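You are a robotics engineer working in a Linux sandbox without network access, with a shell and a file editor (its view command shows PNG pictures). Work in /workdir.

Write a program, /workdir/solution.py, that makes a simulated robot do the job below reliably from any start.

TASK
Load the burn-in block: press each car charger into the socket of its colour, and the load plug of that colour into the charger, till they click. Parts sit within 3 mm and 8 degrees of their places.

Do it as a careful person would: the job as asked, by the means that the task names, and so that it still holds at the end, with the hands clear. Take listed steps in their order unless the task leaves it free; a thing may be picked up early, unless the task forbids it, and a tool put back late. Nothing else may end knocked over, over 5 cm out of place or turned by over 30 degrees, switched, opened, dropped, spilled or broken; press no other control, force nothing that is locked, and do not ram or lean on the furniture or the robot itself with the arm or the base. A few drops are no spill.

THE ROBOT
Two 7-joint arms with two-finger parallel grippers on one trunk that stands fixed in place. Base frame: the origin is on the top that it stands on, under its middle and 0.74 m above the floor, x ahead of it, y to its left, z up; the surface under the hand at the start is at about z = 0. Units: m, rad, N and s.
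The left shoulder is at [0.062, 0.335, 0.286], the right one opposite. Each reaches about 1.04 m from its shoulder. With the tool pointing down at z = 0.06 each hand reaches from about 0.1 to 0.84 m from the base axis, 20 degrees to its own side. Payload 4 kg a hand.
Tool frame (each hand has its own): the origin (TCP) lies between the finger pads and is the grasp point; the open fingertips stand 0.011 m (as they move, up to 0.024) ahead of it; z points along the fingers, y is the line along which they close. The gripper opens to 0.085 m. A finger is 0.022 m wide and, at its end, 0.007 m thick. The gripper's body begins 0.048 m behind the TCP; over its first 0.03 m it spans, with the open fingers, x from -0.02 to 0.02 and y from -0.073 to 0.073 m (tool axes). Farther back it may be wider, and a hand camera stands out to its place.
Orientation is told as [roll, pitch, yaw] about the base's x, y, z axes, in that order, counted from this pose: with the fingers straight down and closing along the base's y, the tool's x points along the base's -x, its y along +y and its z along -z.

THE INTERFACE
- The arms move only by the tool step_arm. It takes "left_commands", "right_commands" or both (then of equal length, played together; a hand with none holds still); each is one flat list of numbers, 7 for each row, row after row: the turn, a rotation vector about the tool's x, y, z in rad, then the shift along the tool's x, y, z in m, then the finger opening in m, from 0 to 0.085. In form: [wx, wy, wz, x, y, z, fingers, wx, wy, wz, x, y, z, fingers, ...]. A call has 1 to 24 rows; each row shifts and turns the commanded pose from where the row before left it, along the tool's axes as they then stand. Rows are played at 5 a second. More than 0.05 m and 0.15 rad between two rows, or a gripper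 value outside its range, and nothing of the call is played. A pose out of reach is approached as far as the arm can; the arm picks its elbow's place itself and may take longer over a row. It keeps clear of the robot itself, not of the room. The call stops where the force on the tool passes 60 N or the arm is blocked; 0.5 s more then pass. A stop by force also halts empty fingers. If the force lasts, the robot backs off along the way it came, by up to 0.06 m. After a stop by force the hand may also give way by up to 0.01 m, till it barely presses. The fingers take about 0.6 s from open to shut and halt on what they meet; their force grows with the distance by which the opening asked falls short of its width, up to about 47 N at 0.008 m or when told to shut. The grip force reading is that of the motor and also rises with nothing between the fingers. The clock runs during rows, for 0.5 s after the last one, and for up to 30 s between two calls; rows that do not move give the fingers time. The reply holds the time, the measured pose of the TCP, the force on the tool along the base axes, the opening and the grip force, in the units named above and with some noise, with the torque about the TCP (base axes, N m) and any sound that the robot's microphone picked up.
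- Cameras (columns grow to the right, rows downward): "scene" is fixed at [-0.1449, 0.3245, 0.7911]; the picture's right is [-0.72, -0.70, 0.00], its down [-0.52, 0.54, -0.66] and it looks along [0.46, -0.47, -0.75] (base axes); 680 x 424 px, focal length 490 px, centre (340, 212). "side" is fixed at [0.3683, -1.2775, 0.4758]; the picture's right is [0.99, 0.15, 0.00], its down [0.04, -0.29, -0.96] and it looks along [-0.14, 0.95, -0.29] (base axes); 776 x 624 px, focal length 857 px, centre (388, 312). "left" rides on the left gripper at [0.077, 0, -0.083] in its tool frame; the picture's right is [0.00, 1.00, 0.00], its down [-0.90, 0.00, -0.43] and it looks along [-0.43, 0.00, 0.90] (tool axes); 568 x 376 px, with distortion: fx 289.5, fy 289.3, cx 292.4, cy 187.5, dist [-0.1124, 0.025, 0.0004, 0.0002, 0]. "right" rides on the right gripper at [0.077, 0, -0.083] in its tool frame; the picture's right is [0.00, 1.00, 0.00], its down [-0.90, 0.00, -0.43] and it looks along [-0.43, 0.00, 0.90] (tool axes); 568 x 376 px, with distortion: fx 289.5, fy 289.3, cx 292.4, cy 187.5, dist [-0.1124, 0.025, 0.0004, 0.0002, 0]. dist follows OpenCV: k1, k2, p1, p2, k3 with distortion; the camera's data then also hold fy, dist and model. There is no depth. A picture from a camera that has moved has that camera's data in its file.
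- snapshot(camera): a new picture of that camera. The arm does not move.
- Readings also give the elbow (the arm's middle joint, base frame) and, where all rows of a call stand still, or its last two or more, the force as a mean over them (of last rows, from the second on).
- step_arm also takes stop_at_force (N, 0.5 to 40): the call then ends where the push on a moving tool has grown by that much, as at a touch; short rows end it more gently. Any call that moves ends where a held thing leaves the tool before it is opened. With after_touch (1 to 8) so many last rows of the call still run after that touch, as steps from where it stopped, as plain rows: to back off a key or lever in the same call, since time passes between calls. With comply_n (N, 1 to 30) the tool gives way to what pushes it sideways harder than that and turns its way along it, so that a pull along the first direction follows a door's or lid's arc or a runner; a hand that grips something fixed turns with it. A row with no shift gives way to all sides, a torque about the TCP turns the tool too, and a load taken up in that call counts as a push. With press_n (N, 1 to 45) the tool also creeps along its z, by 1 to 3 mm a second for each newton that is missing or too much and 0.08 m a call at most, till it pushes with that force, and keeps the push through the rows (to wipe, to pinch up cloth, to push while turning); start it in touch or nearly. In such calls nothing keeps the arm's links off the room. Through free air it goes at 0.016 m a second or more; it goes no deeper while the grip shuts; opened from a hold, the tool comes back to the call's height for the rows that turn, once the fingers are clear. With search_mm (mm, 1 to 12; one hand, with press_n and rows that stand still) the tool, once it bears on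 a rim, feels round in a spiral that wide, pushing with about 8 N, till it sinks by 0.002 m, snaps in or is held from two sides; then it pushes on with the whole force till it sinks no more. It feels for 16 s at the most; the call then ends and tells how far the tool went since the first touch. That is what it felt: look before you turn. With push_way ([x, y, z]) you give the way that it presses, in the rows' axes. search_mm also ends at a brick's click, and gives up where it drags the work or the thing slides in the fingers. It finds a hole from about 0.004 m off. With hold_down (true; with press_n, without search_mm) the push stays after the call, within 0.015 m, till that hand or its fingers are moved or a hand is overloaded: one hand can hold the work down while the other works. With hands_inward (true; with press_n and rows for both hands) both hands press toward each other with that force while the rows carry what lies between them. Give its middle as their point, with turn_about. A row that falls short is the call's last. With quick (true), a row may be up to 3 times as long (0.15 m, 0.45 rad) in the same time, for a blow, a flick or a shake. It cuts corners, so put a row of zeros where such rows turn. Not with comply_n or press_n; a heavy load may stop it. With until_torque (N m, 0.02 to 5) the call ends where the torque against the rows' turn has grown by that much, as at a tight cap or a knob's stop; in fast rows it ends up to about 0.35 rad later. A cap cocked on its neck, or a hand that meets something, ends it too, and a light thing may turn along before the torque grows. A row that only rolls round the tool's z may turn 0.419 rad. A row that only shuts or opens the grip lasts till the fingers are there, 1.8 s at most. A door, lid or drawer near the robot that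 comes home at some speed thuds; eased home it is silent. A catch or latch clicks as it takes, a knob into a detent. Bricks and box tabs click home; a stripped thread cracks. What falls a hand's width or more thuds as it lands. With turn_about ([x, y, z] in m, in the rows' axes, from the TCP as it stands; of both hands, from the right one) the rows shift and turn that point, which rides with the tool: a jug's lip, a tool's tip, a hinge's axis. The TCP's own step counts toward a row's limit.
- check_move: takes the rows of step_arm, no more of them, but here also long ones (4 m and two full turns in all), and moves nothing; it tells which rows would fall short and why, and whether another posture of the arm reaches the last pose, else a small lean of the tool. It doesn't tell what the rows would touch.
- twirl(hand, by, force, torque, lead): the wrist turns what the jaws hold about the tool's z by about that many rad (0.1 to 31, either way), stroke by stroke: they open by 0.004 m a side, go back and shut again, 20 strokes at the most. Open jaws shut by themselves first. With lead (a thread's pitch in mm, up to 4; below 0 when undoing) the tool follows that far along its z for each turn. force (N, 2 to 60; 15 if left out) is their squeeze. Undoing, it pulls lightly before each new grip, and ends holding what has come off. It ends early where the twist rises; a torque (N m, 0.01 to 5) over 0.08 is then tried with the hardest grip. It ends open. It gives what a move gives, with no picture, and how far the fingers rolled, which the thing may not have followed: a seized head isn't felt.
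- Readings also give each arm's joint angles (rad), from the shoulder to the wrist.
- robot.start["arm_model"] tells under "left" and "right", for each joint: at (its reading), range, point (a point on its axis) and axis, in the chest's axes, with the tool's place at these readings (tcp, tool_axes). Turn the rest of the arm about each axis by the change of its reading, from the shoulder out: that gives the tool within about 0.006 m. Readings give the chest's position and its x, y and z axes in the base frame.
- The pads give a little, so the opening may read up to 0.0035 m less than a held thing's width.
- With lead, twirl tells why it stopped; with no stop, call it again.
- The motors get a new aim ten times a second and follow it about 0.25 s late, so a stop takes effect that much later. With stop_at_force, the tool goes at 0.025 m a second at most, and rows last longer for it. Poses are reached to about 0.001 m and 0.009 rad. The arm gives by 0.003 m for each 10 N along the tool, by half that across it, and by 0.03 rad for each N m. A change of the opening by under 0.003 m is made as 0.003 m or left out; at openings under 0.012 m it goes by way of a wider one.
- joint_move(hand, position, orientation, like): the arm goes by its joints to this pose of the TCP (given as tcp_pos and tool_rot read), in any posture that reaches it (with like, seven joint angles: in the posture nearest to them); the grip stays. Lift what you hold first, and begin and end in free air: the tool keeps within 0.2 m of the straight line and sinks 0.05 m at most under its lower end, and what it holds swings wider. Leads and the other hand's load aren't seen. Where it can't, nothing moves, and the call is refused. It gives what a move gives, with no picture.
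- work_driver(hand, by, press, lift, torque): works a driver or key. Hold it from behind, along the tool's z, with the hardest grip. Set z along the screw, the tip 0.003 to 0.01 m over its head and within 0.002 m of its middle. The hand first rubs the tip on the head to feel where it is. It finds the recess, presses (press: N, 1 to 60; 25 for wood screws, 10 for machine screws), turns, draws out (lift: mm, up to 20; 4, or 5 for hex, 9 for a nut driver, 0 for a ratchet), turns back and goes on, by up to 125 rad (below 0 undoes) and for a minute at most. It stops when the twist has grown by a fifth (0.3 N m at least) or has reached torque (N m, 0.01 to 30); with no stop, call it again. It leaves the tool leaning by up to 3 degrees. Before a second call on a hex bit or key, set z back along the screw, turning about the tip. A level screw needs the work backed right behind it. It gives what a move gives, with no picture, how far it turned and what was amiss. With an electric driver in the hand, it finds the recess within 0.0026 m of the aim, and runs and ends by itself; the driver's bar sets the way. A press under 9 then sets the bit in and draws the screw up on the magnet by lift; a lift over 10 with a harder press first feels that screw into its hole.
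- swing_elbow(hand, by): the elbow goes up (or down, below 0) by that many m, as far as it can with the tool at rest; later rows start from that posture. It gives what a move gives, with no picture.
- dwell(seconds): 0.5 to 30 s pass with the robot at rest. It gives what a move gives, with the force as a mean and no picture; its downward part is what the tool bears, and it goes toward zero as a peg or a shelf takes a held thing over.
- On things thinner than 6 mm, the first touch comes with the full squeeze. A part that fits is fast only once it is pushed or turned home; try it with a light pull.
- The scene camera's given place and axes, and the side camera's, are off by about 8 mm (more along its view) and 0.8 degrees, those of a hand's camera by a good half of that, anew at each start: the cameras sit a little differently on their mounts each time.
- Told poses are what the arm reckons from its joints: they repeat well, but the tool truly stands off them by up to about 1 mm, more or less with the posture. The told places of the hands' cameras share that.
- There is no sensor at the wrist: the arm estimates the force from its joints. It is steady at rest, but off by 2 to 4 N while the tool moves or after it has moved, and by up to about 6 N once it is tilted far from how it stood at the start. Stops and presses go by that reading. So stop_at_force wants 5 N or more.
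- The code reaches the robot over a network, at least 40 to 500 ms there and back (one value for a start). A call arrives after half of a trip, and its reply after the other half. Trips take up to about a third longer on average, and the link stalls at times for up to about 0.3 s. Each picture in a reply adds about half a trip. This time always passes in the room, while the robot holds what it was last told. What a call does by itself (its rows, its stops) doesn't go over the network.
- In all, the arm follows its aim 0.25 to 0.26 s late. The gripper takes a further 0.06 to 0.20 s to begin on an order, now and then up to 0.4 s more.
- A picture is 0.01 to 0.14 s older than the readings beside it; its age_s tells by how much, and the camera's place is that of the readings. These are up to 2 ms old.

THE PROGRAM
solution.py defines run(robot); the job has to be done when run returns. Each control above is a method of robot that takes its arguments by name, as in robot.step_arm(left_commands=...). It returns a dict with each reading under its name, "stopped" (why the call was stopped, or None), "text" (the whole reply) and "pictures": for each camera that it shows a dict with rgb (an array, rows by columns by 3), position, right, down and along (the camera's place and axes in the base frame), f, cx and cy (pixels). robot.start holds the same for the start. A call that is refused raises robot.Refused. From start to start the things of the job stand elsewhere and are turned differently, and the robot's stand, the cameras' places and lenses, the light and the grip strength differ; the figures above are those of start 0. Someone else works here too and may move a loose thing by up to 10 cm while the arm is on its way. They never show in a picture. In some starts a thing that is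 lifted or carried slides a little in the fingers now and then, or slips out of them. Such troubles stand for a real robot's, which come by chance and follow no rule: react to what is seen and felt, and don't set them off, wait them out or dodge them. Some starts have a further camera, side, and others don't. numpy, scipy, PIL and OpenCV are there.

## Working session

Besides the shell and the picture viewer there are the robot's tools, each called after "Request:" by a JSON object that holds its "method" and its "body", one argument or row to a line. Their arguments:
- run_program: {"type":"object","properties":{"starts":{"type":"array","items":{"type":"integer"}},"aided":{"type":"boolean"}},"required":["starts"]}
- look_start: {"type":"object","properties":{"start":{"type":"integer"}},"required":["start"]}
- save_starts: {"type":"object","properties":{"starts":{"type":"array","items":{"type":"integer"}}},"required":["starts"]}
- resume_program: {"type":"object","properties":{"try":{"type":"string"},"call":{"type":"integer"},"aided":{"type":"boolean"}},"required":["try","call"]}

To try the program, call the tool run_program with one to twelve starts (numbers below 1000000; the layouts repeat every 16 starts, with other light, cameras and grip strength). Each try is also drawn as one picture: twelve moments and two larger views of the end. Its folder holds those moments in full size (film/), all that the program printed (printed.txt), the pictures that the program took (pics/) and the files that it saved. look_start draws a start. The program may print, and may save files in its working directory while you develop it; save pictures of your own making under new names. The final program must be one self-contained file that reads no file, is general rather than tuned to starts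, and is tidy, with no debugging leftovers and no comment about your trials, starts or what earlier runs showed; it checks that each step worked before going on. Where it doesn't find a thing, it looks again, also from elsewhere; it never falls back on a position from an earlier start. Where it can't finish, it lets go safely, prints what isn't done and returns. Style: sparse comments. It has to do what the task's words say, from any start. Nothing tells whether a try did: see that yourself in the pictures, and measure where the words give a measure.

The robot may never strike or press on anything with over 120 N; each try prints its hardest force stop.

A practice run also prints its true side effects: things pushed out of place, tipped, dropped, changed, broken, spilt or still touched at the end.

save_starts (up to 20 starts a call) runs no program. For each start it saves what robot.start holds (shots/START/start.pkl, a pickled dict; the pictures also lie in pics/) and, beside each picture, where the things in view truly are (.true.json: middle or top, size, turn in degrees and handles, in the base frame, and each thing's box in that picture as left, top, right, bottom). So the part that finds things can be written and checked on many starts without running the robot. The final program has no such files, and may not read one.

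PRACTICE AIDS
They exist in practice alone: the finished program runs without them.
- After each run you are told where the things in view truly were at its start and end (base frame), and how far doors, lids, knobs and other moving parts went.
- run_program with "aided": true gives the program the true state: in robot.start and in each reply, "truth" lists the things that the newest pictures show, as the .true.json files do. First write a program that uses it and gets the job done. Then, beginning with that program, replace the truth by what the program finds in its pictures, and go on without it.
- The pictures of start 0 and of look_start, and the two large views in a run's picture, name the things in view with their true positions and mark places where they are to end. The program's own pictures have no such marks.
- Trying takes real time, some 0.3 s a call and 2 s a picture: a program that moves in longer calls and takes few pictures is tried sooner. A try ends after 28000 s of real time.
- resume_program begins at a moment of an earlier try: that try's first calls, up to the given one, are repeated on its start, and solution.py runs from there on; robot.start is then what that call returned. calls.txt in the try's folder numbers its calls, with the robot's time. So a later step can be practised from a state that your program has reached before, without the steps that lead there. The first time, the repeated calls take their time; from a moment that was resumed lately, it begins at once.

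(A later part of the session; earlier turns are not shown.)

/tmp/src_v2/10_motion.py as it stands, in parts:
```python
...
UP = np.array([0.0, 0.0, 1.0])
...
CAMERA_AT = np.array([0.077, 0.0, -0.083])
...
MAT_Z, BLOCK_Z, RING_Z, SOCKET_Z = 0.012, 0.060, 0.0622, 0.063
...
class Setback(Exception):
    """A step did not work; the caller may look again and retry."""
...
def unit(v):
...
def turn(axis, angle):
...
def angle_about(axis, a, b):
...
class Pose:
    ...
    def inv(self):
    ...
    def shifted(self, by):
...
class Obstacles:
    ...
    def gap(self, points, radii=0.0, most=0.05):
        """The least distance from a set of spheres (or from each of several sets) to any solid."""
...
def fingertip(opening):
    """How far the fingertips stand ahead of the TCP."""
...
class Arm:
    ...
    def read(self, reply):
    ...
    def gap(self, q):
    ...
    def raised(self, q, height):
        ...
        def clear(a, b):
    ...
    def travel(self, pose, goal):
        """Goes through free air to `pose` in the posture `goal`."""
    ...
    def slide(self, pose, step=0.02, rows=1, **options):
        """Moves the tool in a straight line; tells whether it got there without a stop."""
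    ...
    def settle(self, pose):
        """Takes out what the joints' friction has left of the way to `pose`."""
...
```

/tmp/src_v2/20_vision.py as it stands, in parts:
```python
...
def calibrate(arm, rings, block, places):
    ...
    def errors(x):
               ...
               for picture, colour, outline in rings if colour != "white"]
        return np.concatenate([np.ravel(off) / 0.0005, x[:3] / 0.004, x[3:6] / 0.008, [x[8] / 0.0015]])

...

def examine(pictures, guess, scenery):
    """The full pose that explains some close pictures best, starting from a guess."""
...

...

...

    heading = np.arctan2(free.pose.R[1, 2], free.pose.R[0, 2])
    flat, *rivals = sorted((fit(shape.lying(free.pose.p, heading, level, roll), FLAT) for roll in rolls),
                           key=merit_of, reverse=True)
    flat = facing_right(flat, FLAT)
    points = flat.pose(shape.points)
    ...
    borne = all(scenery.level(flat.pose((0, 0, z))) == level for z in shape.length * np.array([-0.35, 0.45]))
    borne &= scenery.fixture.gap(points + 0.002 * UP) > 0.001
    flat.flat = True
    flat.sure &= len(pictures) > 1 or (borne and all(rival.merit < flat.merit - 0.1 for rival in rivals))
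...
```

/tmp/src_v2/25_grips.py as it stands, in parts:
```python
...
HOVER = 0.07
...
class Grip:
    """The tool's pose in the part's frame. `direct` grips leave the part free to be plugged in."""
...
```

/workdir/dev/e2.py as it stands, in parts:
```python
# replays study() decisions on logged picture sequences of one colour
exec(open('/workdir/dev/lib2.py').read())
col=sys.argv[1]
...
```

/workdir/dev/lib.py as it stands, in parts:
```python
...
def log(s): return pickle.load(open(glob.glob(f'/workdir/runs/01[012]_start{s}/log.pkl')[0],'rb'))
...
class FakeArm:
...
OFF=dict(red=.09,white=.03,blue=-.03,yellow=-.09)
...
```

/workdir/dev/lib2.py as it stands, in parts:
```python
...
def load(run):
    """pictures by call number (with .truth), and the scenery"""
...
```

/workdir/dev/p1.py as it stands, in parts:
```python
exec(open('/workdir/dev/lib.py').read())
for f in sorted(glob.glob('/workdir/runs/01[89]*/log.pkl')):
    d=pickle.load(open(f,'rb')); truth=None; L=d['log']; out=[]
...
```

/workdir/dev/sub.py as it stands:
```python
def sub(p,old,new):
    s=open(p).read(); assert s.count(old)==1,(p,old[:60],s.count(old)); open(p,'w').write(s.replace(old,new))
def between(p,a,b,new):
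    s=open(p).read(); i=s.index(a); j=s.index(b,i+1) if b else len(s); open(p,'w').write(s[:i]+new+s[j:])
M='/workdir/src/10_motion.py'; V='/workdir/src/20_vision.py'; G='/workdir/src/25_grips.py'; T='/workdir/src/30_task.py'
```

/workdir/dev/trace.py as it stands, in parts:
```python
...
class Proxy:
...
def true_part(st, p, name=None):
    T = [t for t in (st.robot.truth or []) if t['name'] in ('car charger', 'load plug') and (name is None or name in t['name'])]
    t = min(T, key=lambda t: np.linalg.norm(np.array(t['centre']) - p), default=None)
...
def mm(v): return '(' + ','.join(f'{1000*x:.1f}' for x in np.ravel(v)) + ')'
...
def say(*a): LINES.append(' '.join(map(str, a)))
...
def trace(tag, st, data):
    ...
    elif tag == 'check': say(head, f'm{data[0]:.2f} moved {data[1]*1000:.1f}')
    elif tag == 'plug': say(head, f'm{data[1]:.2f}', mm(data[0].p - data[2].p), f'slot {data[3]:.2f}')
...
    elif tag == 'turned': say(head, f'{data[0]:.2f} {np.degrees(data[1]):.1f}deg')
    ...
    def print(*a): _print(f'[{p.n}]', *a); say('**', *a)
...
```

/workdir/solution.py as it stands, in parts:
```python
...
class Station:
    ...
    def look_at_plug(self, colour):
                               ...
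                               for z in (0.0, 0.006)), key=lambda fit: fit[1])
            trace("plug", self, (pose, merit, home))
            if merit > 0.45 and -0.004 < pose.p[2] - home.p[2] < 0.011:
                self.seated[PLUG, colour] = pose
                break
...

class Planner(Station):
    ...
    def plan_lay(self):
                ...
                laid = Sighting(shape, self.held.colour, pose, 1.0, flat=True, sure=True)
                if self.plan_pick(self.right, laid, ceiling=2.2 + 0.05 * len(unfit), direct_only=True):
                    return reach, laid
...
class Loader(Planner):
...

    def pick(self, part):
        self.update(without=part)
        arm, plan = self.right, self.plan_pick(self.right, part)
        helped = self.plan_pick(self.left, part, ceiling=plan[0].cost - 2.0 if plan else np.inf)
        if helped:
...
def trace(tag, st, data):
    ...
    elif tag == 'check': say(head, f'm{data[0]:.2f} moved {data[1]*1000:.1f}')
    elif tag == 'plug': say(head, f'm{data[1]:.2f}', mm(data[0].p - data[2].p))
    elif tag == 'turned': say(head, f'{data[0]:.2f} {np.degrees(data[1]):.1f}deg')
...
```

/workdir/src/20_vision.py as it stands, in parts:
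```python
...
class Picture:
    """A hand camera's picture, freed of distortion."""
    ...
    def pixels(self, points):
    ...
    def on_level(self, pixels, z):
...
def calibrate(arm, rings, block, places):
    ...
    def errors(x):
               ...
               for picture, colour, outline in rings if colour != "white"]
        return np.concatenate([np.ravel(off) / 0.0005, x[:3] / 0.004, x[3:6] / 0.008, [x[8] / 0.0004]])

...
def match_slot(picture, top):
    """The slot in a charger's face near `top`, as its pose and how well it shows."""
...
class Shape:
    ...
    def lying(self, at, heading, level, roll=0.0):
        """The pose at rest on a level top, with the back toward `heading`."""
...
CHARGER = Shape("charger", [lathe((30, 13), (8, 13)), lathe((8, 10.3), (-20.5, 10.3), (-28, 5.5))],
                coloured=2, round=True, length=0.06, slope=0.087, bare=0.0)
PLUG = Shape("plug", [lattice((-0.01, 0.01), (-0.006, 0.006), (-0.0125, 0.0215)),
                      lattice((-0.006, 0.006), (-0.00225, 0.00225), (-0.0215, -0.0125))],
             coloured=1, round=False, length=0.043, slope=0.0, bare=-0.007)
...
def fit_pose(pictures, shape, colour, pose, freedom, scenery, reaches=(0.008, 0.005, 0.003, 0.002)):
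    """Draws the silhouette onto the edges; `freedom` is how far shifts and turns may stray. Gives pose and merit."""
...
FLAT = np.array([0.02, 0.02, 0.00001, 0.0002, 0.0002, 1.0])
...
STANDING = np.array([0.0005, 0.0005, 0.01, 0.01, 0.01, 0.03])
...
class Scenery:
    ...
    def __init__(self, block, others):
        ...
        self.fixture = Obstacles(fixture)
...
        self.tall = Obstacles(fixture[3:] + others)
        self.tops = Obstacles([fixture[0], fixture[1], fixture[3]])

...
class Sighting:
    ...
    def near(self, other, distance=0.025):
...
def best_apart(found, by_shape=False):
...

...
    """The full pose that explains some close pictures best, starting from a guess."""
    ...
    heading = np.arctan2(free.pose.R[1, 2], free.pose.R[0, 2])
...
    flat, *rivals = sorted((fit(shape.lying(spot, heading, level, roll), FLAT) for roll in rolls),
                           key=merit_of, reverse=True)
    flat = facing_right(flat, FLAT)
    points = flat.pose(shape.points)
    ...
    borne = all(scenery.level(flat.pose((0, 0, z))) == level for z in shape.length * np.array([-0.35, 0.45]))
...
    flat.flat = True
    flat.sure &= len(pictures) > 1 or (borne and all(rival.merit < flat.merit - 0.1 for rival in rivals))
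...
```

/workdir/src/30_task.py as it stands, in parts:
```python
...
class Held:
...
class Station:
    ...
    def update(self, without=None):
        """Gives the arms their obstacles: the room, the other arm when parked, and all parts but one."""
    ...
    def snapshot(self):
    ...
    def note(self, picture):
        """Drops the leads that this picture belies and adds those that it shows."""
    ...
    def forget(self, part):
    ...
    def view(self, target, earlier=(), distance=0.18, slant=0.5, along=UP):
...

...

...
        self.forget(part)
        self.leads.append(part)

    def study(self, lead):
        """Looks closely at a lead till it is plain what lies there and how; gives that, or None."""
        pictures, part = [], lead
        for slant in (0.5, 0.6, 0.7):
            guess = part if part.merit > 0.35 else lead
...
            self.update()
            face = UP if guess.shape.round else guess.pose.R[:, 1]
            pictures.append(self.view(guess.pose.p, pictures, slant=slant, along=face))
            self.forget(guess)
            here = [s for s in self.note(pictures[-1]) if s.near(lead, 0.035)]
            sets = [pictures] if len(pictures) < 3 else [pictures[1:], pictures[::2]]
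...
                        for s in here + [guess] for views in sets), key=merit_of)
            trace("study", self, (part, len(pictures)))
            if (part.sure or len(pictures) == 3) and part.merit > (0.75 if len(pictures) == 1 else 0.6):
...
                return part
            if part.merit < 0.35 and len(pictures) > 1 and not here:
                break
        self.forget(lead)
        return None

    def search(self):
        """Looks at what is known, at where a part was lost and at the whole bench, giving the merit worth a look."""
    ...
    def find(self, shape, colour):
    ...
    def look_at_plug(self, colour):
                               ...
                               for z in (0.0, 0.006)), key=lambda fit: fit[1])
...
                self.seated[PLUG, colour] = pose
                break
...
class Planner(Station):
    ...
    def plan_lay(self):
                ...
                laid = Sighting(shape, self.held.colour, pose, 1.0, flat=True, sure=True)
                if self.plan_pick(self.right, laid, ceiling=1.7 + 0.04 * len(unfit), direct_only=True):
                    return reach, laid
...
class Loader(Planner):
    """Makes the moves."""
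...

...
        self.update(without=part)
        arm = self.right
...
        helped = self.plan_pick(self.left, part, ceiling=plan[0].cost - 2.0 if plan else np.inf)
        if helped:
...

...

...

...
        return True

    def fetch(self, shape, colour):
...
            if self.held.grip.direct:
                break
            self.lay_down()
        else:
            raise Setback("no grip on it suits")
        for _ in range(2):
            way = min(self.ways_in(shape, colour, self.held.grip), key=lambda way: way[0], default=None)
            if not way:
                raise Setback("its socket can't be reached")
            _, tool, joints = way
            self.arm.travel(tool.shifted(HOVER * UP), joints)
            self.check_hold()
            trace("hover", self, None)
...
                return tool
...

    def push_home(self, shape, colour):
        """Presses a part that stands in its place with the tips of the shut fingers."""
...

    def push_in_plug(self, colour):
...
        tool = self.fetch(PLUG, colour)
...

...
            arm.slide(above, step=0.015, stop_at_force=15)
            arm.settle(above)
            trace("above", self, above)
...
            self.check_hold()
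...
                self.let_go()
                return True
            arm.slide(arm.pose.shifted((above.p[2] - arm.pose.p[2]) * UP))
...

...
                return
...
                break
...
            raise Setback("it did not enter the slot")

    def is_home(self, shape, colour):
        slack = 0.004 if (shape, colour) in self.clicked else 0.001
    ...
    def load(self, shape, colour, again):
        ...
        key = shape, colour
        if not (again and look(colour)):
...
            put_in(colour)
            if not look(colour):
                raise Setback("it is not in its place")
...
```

```bash
cd /workdir && grep -n "top_only" src/20_vision.py | head -3 && python - <<'E'
exec(open('/workdir/dev/sub.py').read())
sub(V,'[x[8] / 0.0015]','[x[8] / 0.0004]')
sub(V,'def examine(pictures, guess, scenery):','def examine(pictures, guess, scenery, crowded=False):')
sub(V,'''    flat, *rivals = sorted((fit(shape.lying(free.pose.p, heading, level, roll), FLAT) for roll in rolls),
                           key=merit_of, reverse=True)
''','''    spot = pictures[-1].on_level(pictures[-1].pixels(free.pose.p), level + 0.009)
    flat, *rivals = sorted((fit(shape.lying(at, heading, level, roll), FLAT)
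                            for roll in rolls for at in [spot]), key=merit_of, reverse=True)
'''.replace('''fit(shape.lying(at, heading, level, roll), FLAT)
                            for roll in rolls for at in [spot]), key''','''fit(shape.lying(spot, heading, level, roll), FLAT) for roll in rolls),
                           key'''))
sub(V,'''    borne &= scenery.fixture.gap(points + 0.002 * UP) > 0.001
''','''    borne &= not crowded and (level > BLOCK_Z / 2 or scenery.raised.gap(points) > 0.003)
''')
sub(V,'''        self.tall = Obstacles(fixture[3:] + others)
''','''        self.raised = Obstacles(fixture[2:])
        self.tall = Obstacles(fixture[3:] + others)
''')
between(T,'    def study(','    def search(','''    def neighbours(self, part):
        return [lead for lead in best_apart(self.leads) if lead.colour != part.colour and lead.merit > 0.5
                and np.linalg.norm(lead.pose.p - part.pose.p) < 0.06]

    def believe(self, part):
        self.forget(part)
        self.leads.append(part)

    def study(self, lead):
        """Looks closely at a lead till it is plain what lies there and how; gives that, or None."""
        pictures, part = [], lead
        for slant in (0.5, 0.6, 0.7):
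            guess = part if part.merit > 0.35 else lead
            self.believe(guess)
            self.update()
            face = UP if guess.shape.round else guess.pose.R[:, 1]
            pictures.append(self.view(guess.pose.p, pictures, slant=slant, along=face))
            self.forget(guess)
            here = [s for s in self.note(pictures[-1]) if s.near(lead, 0.035)]
            sets = [pictures] if len(pictures) < 3 else [pictures[1:], pictures[::2]]
            part = max((examine(views, s, self.scenery, bool(self.neighbours(s)))
                        for s in here + [guess] for views in sets), key=merit_of)
            trace("study", self, (part, len(pictures)))
            if (part.sure or len(pictures) == 3) and part.merit > (0.75 if len(pictures) == 1 else 0.6):
                for other in self.neighbours(part) if len(pictures) > 1 else ():
                    other = examine(pictures[-2:], other, self.scenery, True)
                    if other.merit > 0.6:
                        self.believe(other)
                self.believe(part)
                return part
            if part.merit < 0.35 and len(pictures) > 1 and not here:
                break
        self.forget(lead)
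        return None

''')
sub(T,'''            trace("plug", self, (pose, merit, home))
            if merit > 0.45 and -0.004 < pose.p[2] - home.p[2] < 0.011:
''','''            bare = match_slot(pictures[-1], self.home(CHARGER, colour)((0, 0, 0.03)))[1] > 0.7
            trace("plug", self, (pose, merit, home, match_slot(pictures[-1], self.home(CHARGER, colour)((0, 0, 0.03)))[1]))
            if not bare and merit > 0.4 and -0.004 < pose.p[2] - home.p[2] < 0.011:
''')
sub(T,'ceiling=2.2 + 0.05 * len(unfit)','ceiling=1.7 + 0.04 * len(unfit)')
sub(T,'''    def pick(self, part):
        self.update(without=part)
        arm, plan = self.right, self.plan_pick(self.right, part)
''','''    def pick(self, part, laid):
        self.update(without=part)
        arm = self.right
        plan = (laid and self.plan_pick(arm, part, direct_only=True)) or self.plan_pick(arm, part)
''')
between(T,'    def fetch(','    def push_home(','''    def follow_pivot(self):
        """Sees whether the held charger has swung nose down between the pads, and if so takes up its new pose."""
        arm, held = self.arm, self.held
        picture, pads = self.snapshot(), arm.pose @ Pose(np.array([0, 0, fingertip(arm.width) - 0.008]))
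        pose = arm.pose @ held.grip.tool.inv()
        axis = unit(np.cross(arm.pose.R[:, 2], pose.R[:, 2]))

        def fit(angle):
            R = turn(axis, angle)
            start = Pose(pads.p + R @ (pose.p - pads.p), R @ pose.R)
            freedom = np.append(np.full(3, 0.002), 0.003 + 0.1 * np.abs(axis))
            return fit_pose([picture], CHARGER, held.colour, start, freedom, self.scenery, (0.005, 0.003, 0.002))

        (_, at_rest), (found, merit) = fit(0.0), max(map(fit, np.arange(0, 1.1, 0.25)), key=lambda fit: fit[1])
        angle = angle_about(axis, pose.R[:, 2], found.R[:, 2])
        trace("pivot", self, (at_rest, merit, angle))
        if angle < 0.25 or merit < max(0.45, at_rest + 0.12):
            return False
        held.grip.tool = found.inv() @ arm.pose
        arm.load = held.grip.tool.inv()(CHARGER.points)
        return True

    def fetch(self, shape, colour):
        """Brings the part over its socket, laying it down for a better grip if need be; gives the tool's goal."""
        for turns in range(3):
            self.pick(self.find(shape, colour), laid=turns > 0)
            if self.held.grip.direct:
                break
            self.lay_down()
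        else:
            raise Setback("no grip on it suits")
        for _ in range(2):
            way = min(self.ways_in(shape, colour, self.held.grip), key=lambda way: way[0], default=None)
            if not way:
                raise Setback("its socket can't be reached")
            _, tool, joints = way
            self.arm.travel(tool.shifted(HOVER * UP), joints)
            self.check_hold()
            trace("hover", self, None)
            if not (shape is CHARGER and self.follow_pivot()):
                return tool
        raise Setback("it keeps sliding in the fingers")

    def press(self, key, home_z, light=False):
        """Pushes straight down, giving way sideways, till the part clicks. A light push grows once it has entered."""
        arm, idle = self.arm, self.arm.force * [1, 1, 0]
        arm.sounds.clear()
        while not arm.sounds and arm.pose.p[2] > home_z - 0.007 and arm.aim.p[2] > home_z - 0.03:
            spare = (23 if light and arm.pose.p[2] > home_z + 0.005 else 55) - arm.force[2]
            sideways = (arm.force - idle) * [1, 1, 0]
            step = 0.0001 * (sideways - sideways.clip(-3, 3)) - min(0.003, 0.00025 * spare) * UP
            if spare < 3 or np.linalg.norm(sideways) > 12 or not arm.slide(arm.aim.shifted(step), rows=2):
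                break
            trace("press", self, home_z)
        if any("snap" in sound or "click" in sound for sound in arm.sounds):
            self.clicked.add(key)
        trace("pressed", self, key in self.clicked)

''')
between(T,'    def push_in_plug(','    def is_home(','''    def push_in_plug(self, colour):
        """Feels for the slot with light pushes, to either side if need be, and presses home where it sinks most."""
        tool = self.fetch(PLUG, colour)
        arm, across, heights = self.arm, self.sockets[colour].R[:, 1], {}

        def push(miss, light):
            above = tool.shifted(0.014 * UP + miss * across)
            arm.slide(above, step=0.015, stop_at_force=15)
            arm.settle(above)
            trace("above", self, above)
            self.press((PLUG, colour), tool.p[2], light)
            self.check_hold()
            heights[miss] = arm.pose.p[2] - tool.p[2]
            if (PLUG, colour) in self.clicked or (abs(heights[miss]) < 0.003 and arm.force[2] > 45):
                self.let_go()
                return True
            arm.slide(arm.pose.shifted((above.p[2] - arm.pose.p[2]) * UP))
            if heights[miss] < 0.003:
                raise Setback("it tipped in the fingers")
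            return False

        for miss in (0.0, -0.0022, 0.0022, -0.0044, 0.0044):
            if push(miss, light=True):
                return
            if max(heights.values()) > min(heights.values()) + 0.0009:
                break
        if not push(min(heights, key=lambda miss: heights[miss] + 0.15 * abs(miss)), light=False):
            raise Setback("it did not enter the slot")

''')
sub(T,'''        if not (again and look(colour)):
            put_in(colour)
''','''        if not (again and look(colour)):
            self.clicked.discard(key)
            put_in(colour)
''')
p='dev/trace.py'
sub(p,"mm(data[0].p - data[2].p))","mm(data[0].p - data[2].p), f'slot {data[3]:.2f}')\n    elif tag == 'pivot': say(head, f'{data[0]:.2f} {data[1]:.2f} {np.degrees(data[2]):.0f}')")
E
cat > /tmp/t.py <<'E'
# slot score and plug fit on logged look_at_plug pictures; pivot test on logged hovers
exec(open('/workdir/dev/lib2.py').read())
yes=[];no=[]
for f in sorted(glob.glob('/workdir/runs/01[89]*/log.pkl')):
    run=f.split('/')[-2]; P,sc,d=load(run)
    for l in d['log']:
        if l.get('tag')=='plug':
            p=P[l['n']](); eye=p.pose.p
            best=None
            for c,y in OFF.items():
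                foot=sc.block((0,y,0)); dd=abs(np.linalg.norm(foot+.1125*UP-eye)-.16); dd=min(dd,abs(np.linalg.norm(foot+.1125*UP-eye)-.24))
                if best is None or dd<best[0]: best=dd,c,foot
            _,c,foot=best; home=Pose(foot+.0975*UP,sc.block.R@turn(UP,np.pi/2))
            there=any(t['name']=='load plug' and np.linalg.norm(t['centre']-home.p)<.006 for t in p.truth)
            pose,m=max((fit_pose([p],PLUG,c,home.shifted(z*UP),STANDING,sc) for z in (0,.006)),key=lambda f:f[1])
            (yes if there else no).append((c[0],round(m,2),round((pose.p[2]-home.p[2])*1000,1),round(float(match_slot(p,foot+.085*UP)[1]),2)))
print('present white',[y[1:] for y in yes if y[0]=='w'].__repr__().replace('np.float64',''))
o=np.array([y[1:] for y in yes if y[0]!='w']); print('present others',o.min(0),o.max(0))
print('absent',repr(no).replace('np.float64',''))
E
python /tmp/t.py
```

```text
220:def outline(picture, shape, pose, top_only):
223:    if top_only:
248:    top_only = colour == "white" and not shape.round
present white [((0.94), (-0.5), 0.66), ((0.95), (-0.9), 0.48), ((0.96), (-0.8), 0.48), ((0.89), (0.6), 0.52), ((0.97), (0.1), 0.52), ((0.96), (-0.4), 0.53), ((0.93), (-0.5), 0.54), ((0.94), (-0.4), 0.58)]
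present others [ 0.42 -1.8   0.45] [0.76 0.9  0.66]
absent [('r', (0.09), (12.7), 0.97), ('r', (0.13), (-2.2), 0.94), ('r', (0.07), (1.1), 0.93), ('r', (0.11), (-21.7), 0.93), ('r', (0.15), (-20.2), 0.97), ('r', (0.11), (-18.5), 0.94), ('r', (0.29), (-26.1), 0.93), ('r', (0.1), (-21.3), 0.92), ('r', (0.3), (-26.6), 0.92), ('r', (0.04), (0.3), 0.93), ('r', (0.12), (-9.5), 0.92), ('r', (0.04), (6.4), 0.94), ('y', (0.02), (0.2), 0.94), ('b', (0.15), (-5.9), 0.91), ('b', (0.12), (-2.6), 0.93), ('b', (0.11), (-0.9), 0.92), ('b', (0.08), (-2.0), 0.96), ('w', (0.32), (1.0), 0.97), ('w', (0.35), (-3.5), 0.89), ('w', (0.28), (-2.3), 0.96), ('w', (0.02), (-0.1), 0.92), ('w', (0.3), (9.6), 0.85), ('w', (0.0), (0.0), 0.89), ('w', (0.41), (-4.7), 0.82), ('w', (0.1), (-14.1), 0.97), ('w', (0.0), (0.0), 0.89), ('w', (0.28), (-0.9), 0.91), ('w', (0.36), (-5.4), 0.88), ('y', (0.14), (-5.3), 0.92), ('y', (0.19), (-9.9), 0.88), ('r', (0.13), (-6.2), 0.95), ('r', (0.13), (1.2), 0.92), ('y', (0.16), (-8.2), 0.86), ('r', (0.13), (-19.8), 0.96), ('y', (0.08), (7.6), 0.81), ('w', (0.08), (6.9), 0.92), ('w', (0.31), (-5.0), 0.9), ('w', (0.04), (-0.8), 0.87), ('w', (0.1), (1.8), 0.91), ('w', (0.0), (0.0), 0.88), ('w', (0.08), (17.2), 0.89), ('w', (0.27), (-0.9), 0.92), ('w', (0.36), (-4.8), 0.89), ('w', (0.05), (7.1), 0.89), ('w', (0.31), (11.9), 0.97), ('w', (0.0), (23.7), 0.88), ('w', (0.0), (0.0), 0.91), ('w', (0.0), (0.0), 0.9), ('w', (0.3), (-4.4), 0.95), ('w', (0.09), (-14.5), 0.97), ('w', (0.01), (11.5), 0.89), ('w', (0.0), (0.0), 0.91), ('w', (0.3), (-4.1), 0.94), ('y', (0.06), (5.4), 0.83), ('y', (0.08), (-0.0), 0.94)]
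```

```bash
cd /workdir && python - <<'E'
exec(open('/workdir/dev/sub.py').read())
between(T,'            bare = match_slot','                self.seated[PLUG, colour] = pose','''            _, bare = match_slot(pictures[-1], self.home(CHARGER, colour)((0, 0, 0.03)))
            trace("plug", self, (pose, merit, home, bare))
            if bare < 0.76 and merit > 0.3 and -0.004 < pose.p[2] - home.p[2] < 0.011:
''')
E
cat > dev/h2.py <<'E'
exec(open('/workdir/dev/lib2.py').read())
res=[]
def trace(tag,st,data): res.append(data)
for f in sorted(sum((glob.glob(f'/workdir/runs/{a}*/log.pkl') for a in sys.argv[1:]),[])):
    run=f.split('/')[-2]; P,sc,d=load(run)
    for l in d['log']:
        if l.get('tag')=='hover' and l['held'][0]=='charger':
            arm=FakeArm(); arm.mount=Pose(*l['mount']); arm.pose=Pose(*l['pose']); arm.width=l['width']
            st=Loader.__new__(Loader); st.arm=arm; st.scenery=sc; st.snapshot=lambda:Picture(l['shot']['pictures']['right'],arm)
            st.held=Held(CHARGER,l['held'][1],Grip(Pose(l['held'][2],l['held'][3]),l['width'],True))
            p0=arm.pose@st.held.grip.tool.inv(); side=abs(unit(p0.p-arm.pose(CAMERA_AT))[2])<.7
            t=min([t for t in l['shot']['truth'] if t['name']=='car charger'],key=lambda t:np.linalg.norm(t['centre']-p0.p))
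            r=st.follow_pivot(); p1=arm.pose@st.held.grip.tool.inv(); a=res[-1]
            if r or t['tilt']>3 or a[2]>0.1: print(run,l['n'],l['held'][1],'side' if side else 'back','true',t['tilt'],f'{a[0]:.2f} {a[1]:.2f} {np.degrees(a[2]):.0f}',r,np.round((t['centre']-p1.p)*1000,1))
print(len(res))
E
python dev/h2.py 016 017 018 019
```

```text
016_start0 79 white back true 11 0.43 0.43 4 False [-4.2  0.2  1.6]
016_start0 191 yellow side true 0 0.57 0.58 9 False [-0.5  0.1  1.7]
017_start1 68 white side true 39 0.30 0.65 46 True [-11.2  -1.9  -0.1]
017_start2 384 yellow side true 8 0.59 0.65 11 False [-3.5 -0.4 -1.3]
017_start3 100 white back true 1 0.42 0.44 11 False [-0.1 -0.1  2.9]
017_start3 171 blue back true 1 0.37 0.38 33 False [0.4 0.1 1.4]
018_start0 199 yellow back true 0 0.31 0.34 6 False [-0.6  0.6  1.2]
018_start1 35 red side true 1 0.64 0.65 10 False [-2.7  0.9  0.2]
018_start1 99 white side true 1 0.51 0.52 7 False [-1.1  0.3 -0.9]
018_start1 181 blue side true 1 0.64 0.65 10 False [-1.4  0.3  0.3]
018_start1 243 yellow back true 1 0.35 0.38 38 False [-0.8  0.9 -2.3]
019_start10 35 red back true 1 0.36 0.42 24 False [-0.7  0.3  0.6]
019_start10 190 yellow back true 0 0.34 0.37 25 False [ 0.   0.1 -1.1]
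019_start12 84 white back true 1 0.47 0.47 9 False [ 0.1 -0.6 -0.1]
019_start12 133 blue back true 2 0.44 0.57 22 True [ 7.6 -1.9 -6.9]
019_start12 205 yellow side true 1 0.61 0.61 9 False [ 0.3  0.1 -1.8]
019_start6 32 red side true 1 0.60 0.64 11 False [0.2 0.2 0.9]
019_start6 85 white back true 1 0.37 0.52 22 True [12.   1.2 -0.7]
019_start7 226 yellow back true 0 0.28 0.35 7 False [-1.6  0.3  1.5]
019_start8 33 red back true 1 0.32 0.45 8 False [-0.1 -0.   1.7]
019_start8 86 white side true 1 0.51 0.51 8 False [-0.2 -0.3  0.7]
019_start8 137 blue back true 0 0.23 0.32 22 False [1.1 0.4 0.6]
019_start8 186 yellow side true 0 0.56 0.57 9 False [-0.  -0.3  0.2]
019_start9 38 red side true 2 0.65 0.67 11 False [ 2.3 -0.9 -3.2]
019_start9 105 white side true 1 0.34 0.35 10 False [-1.3  0.  -0.3]
019_start9 209 blue side true 37 0.27 0.56 46 True [-9.9 -1.8 -0. ]
019_start9 269 yellow back true 0 0.35 0.36 8 False [-0.6  0.  -0.7]
62
```

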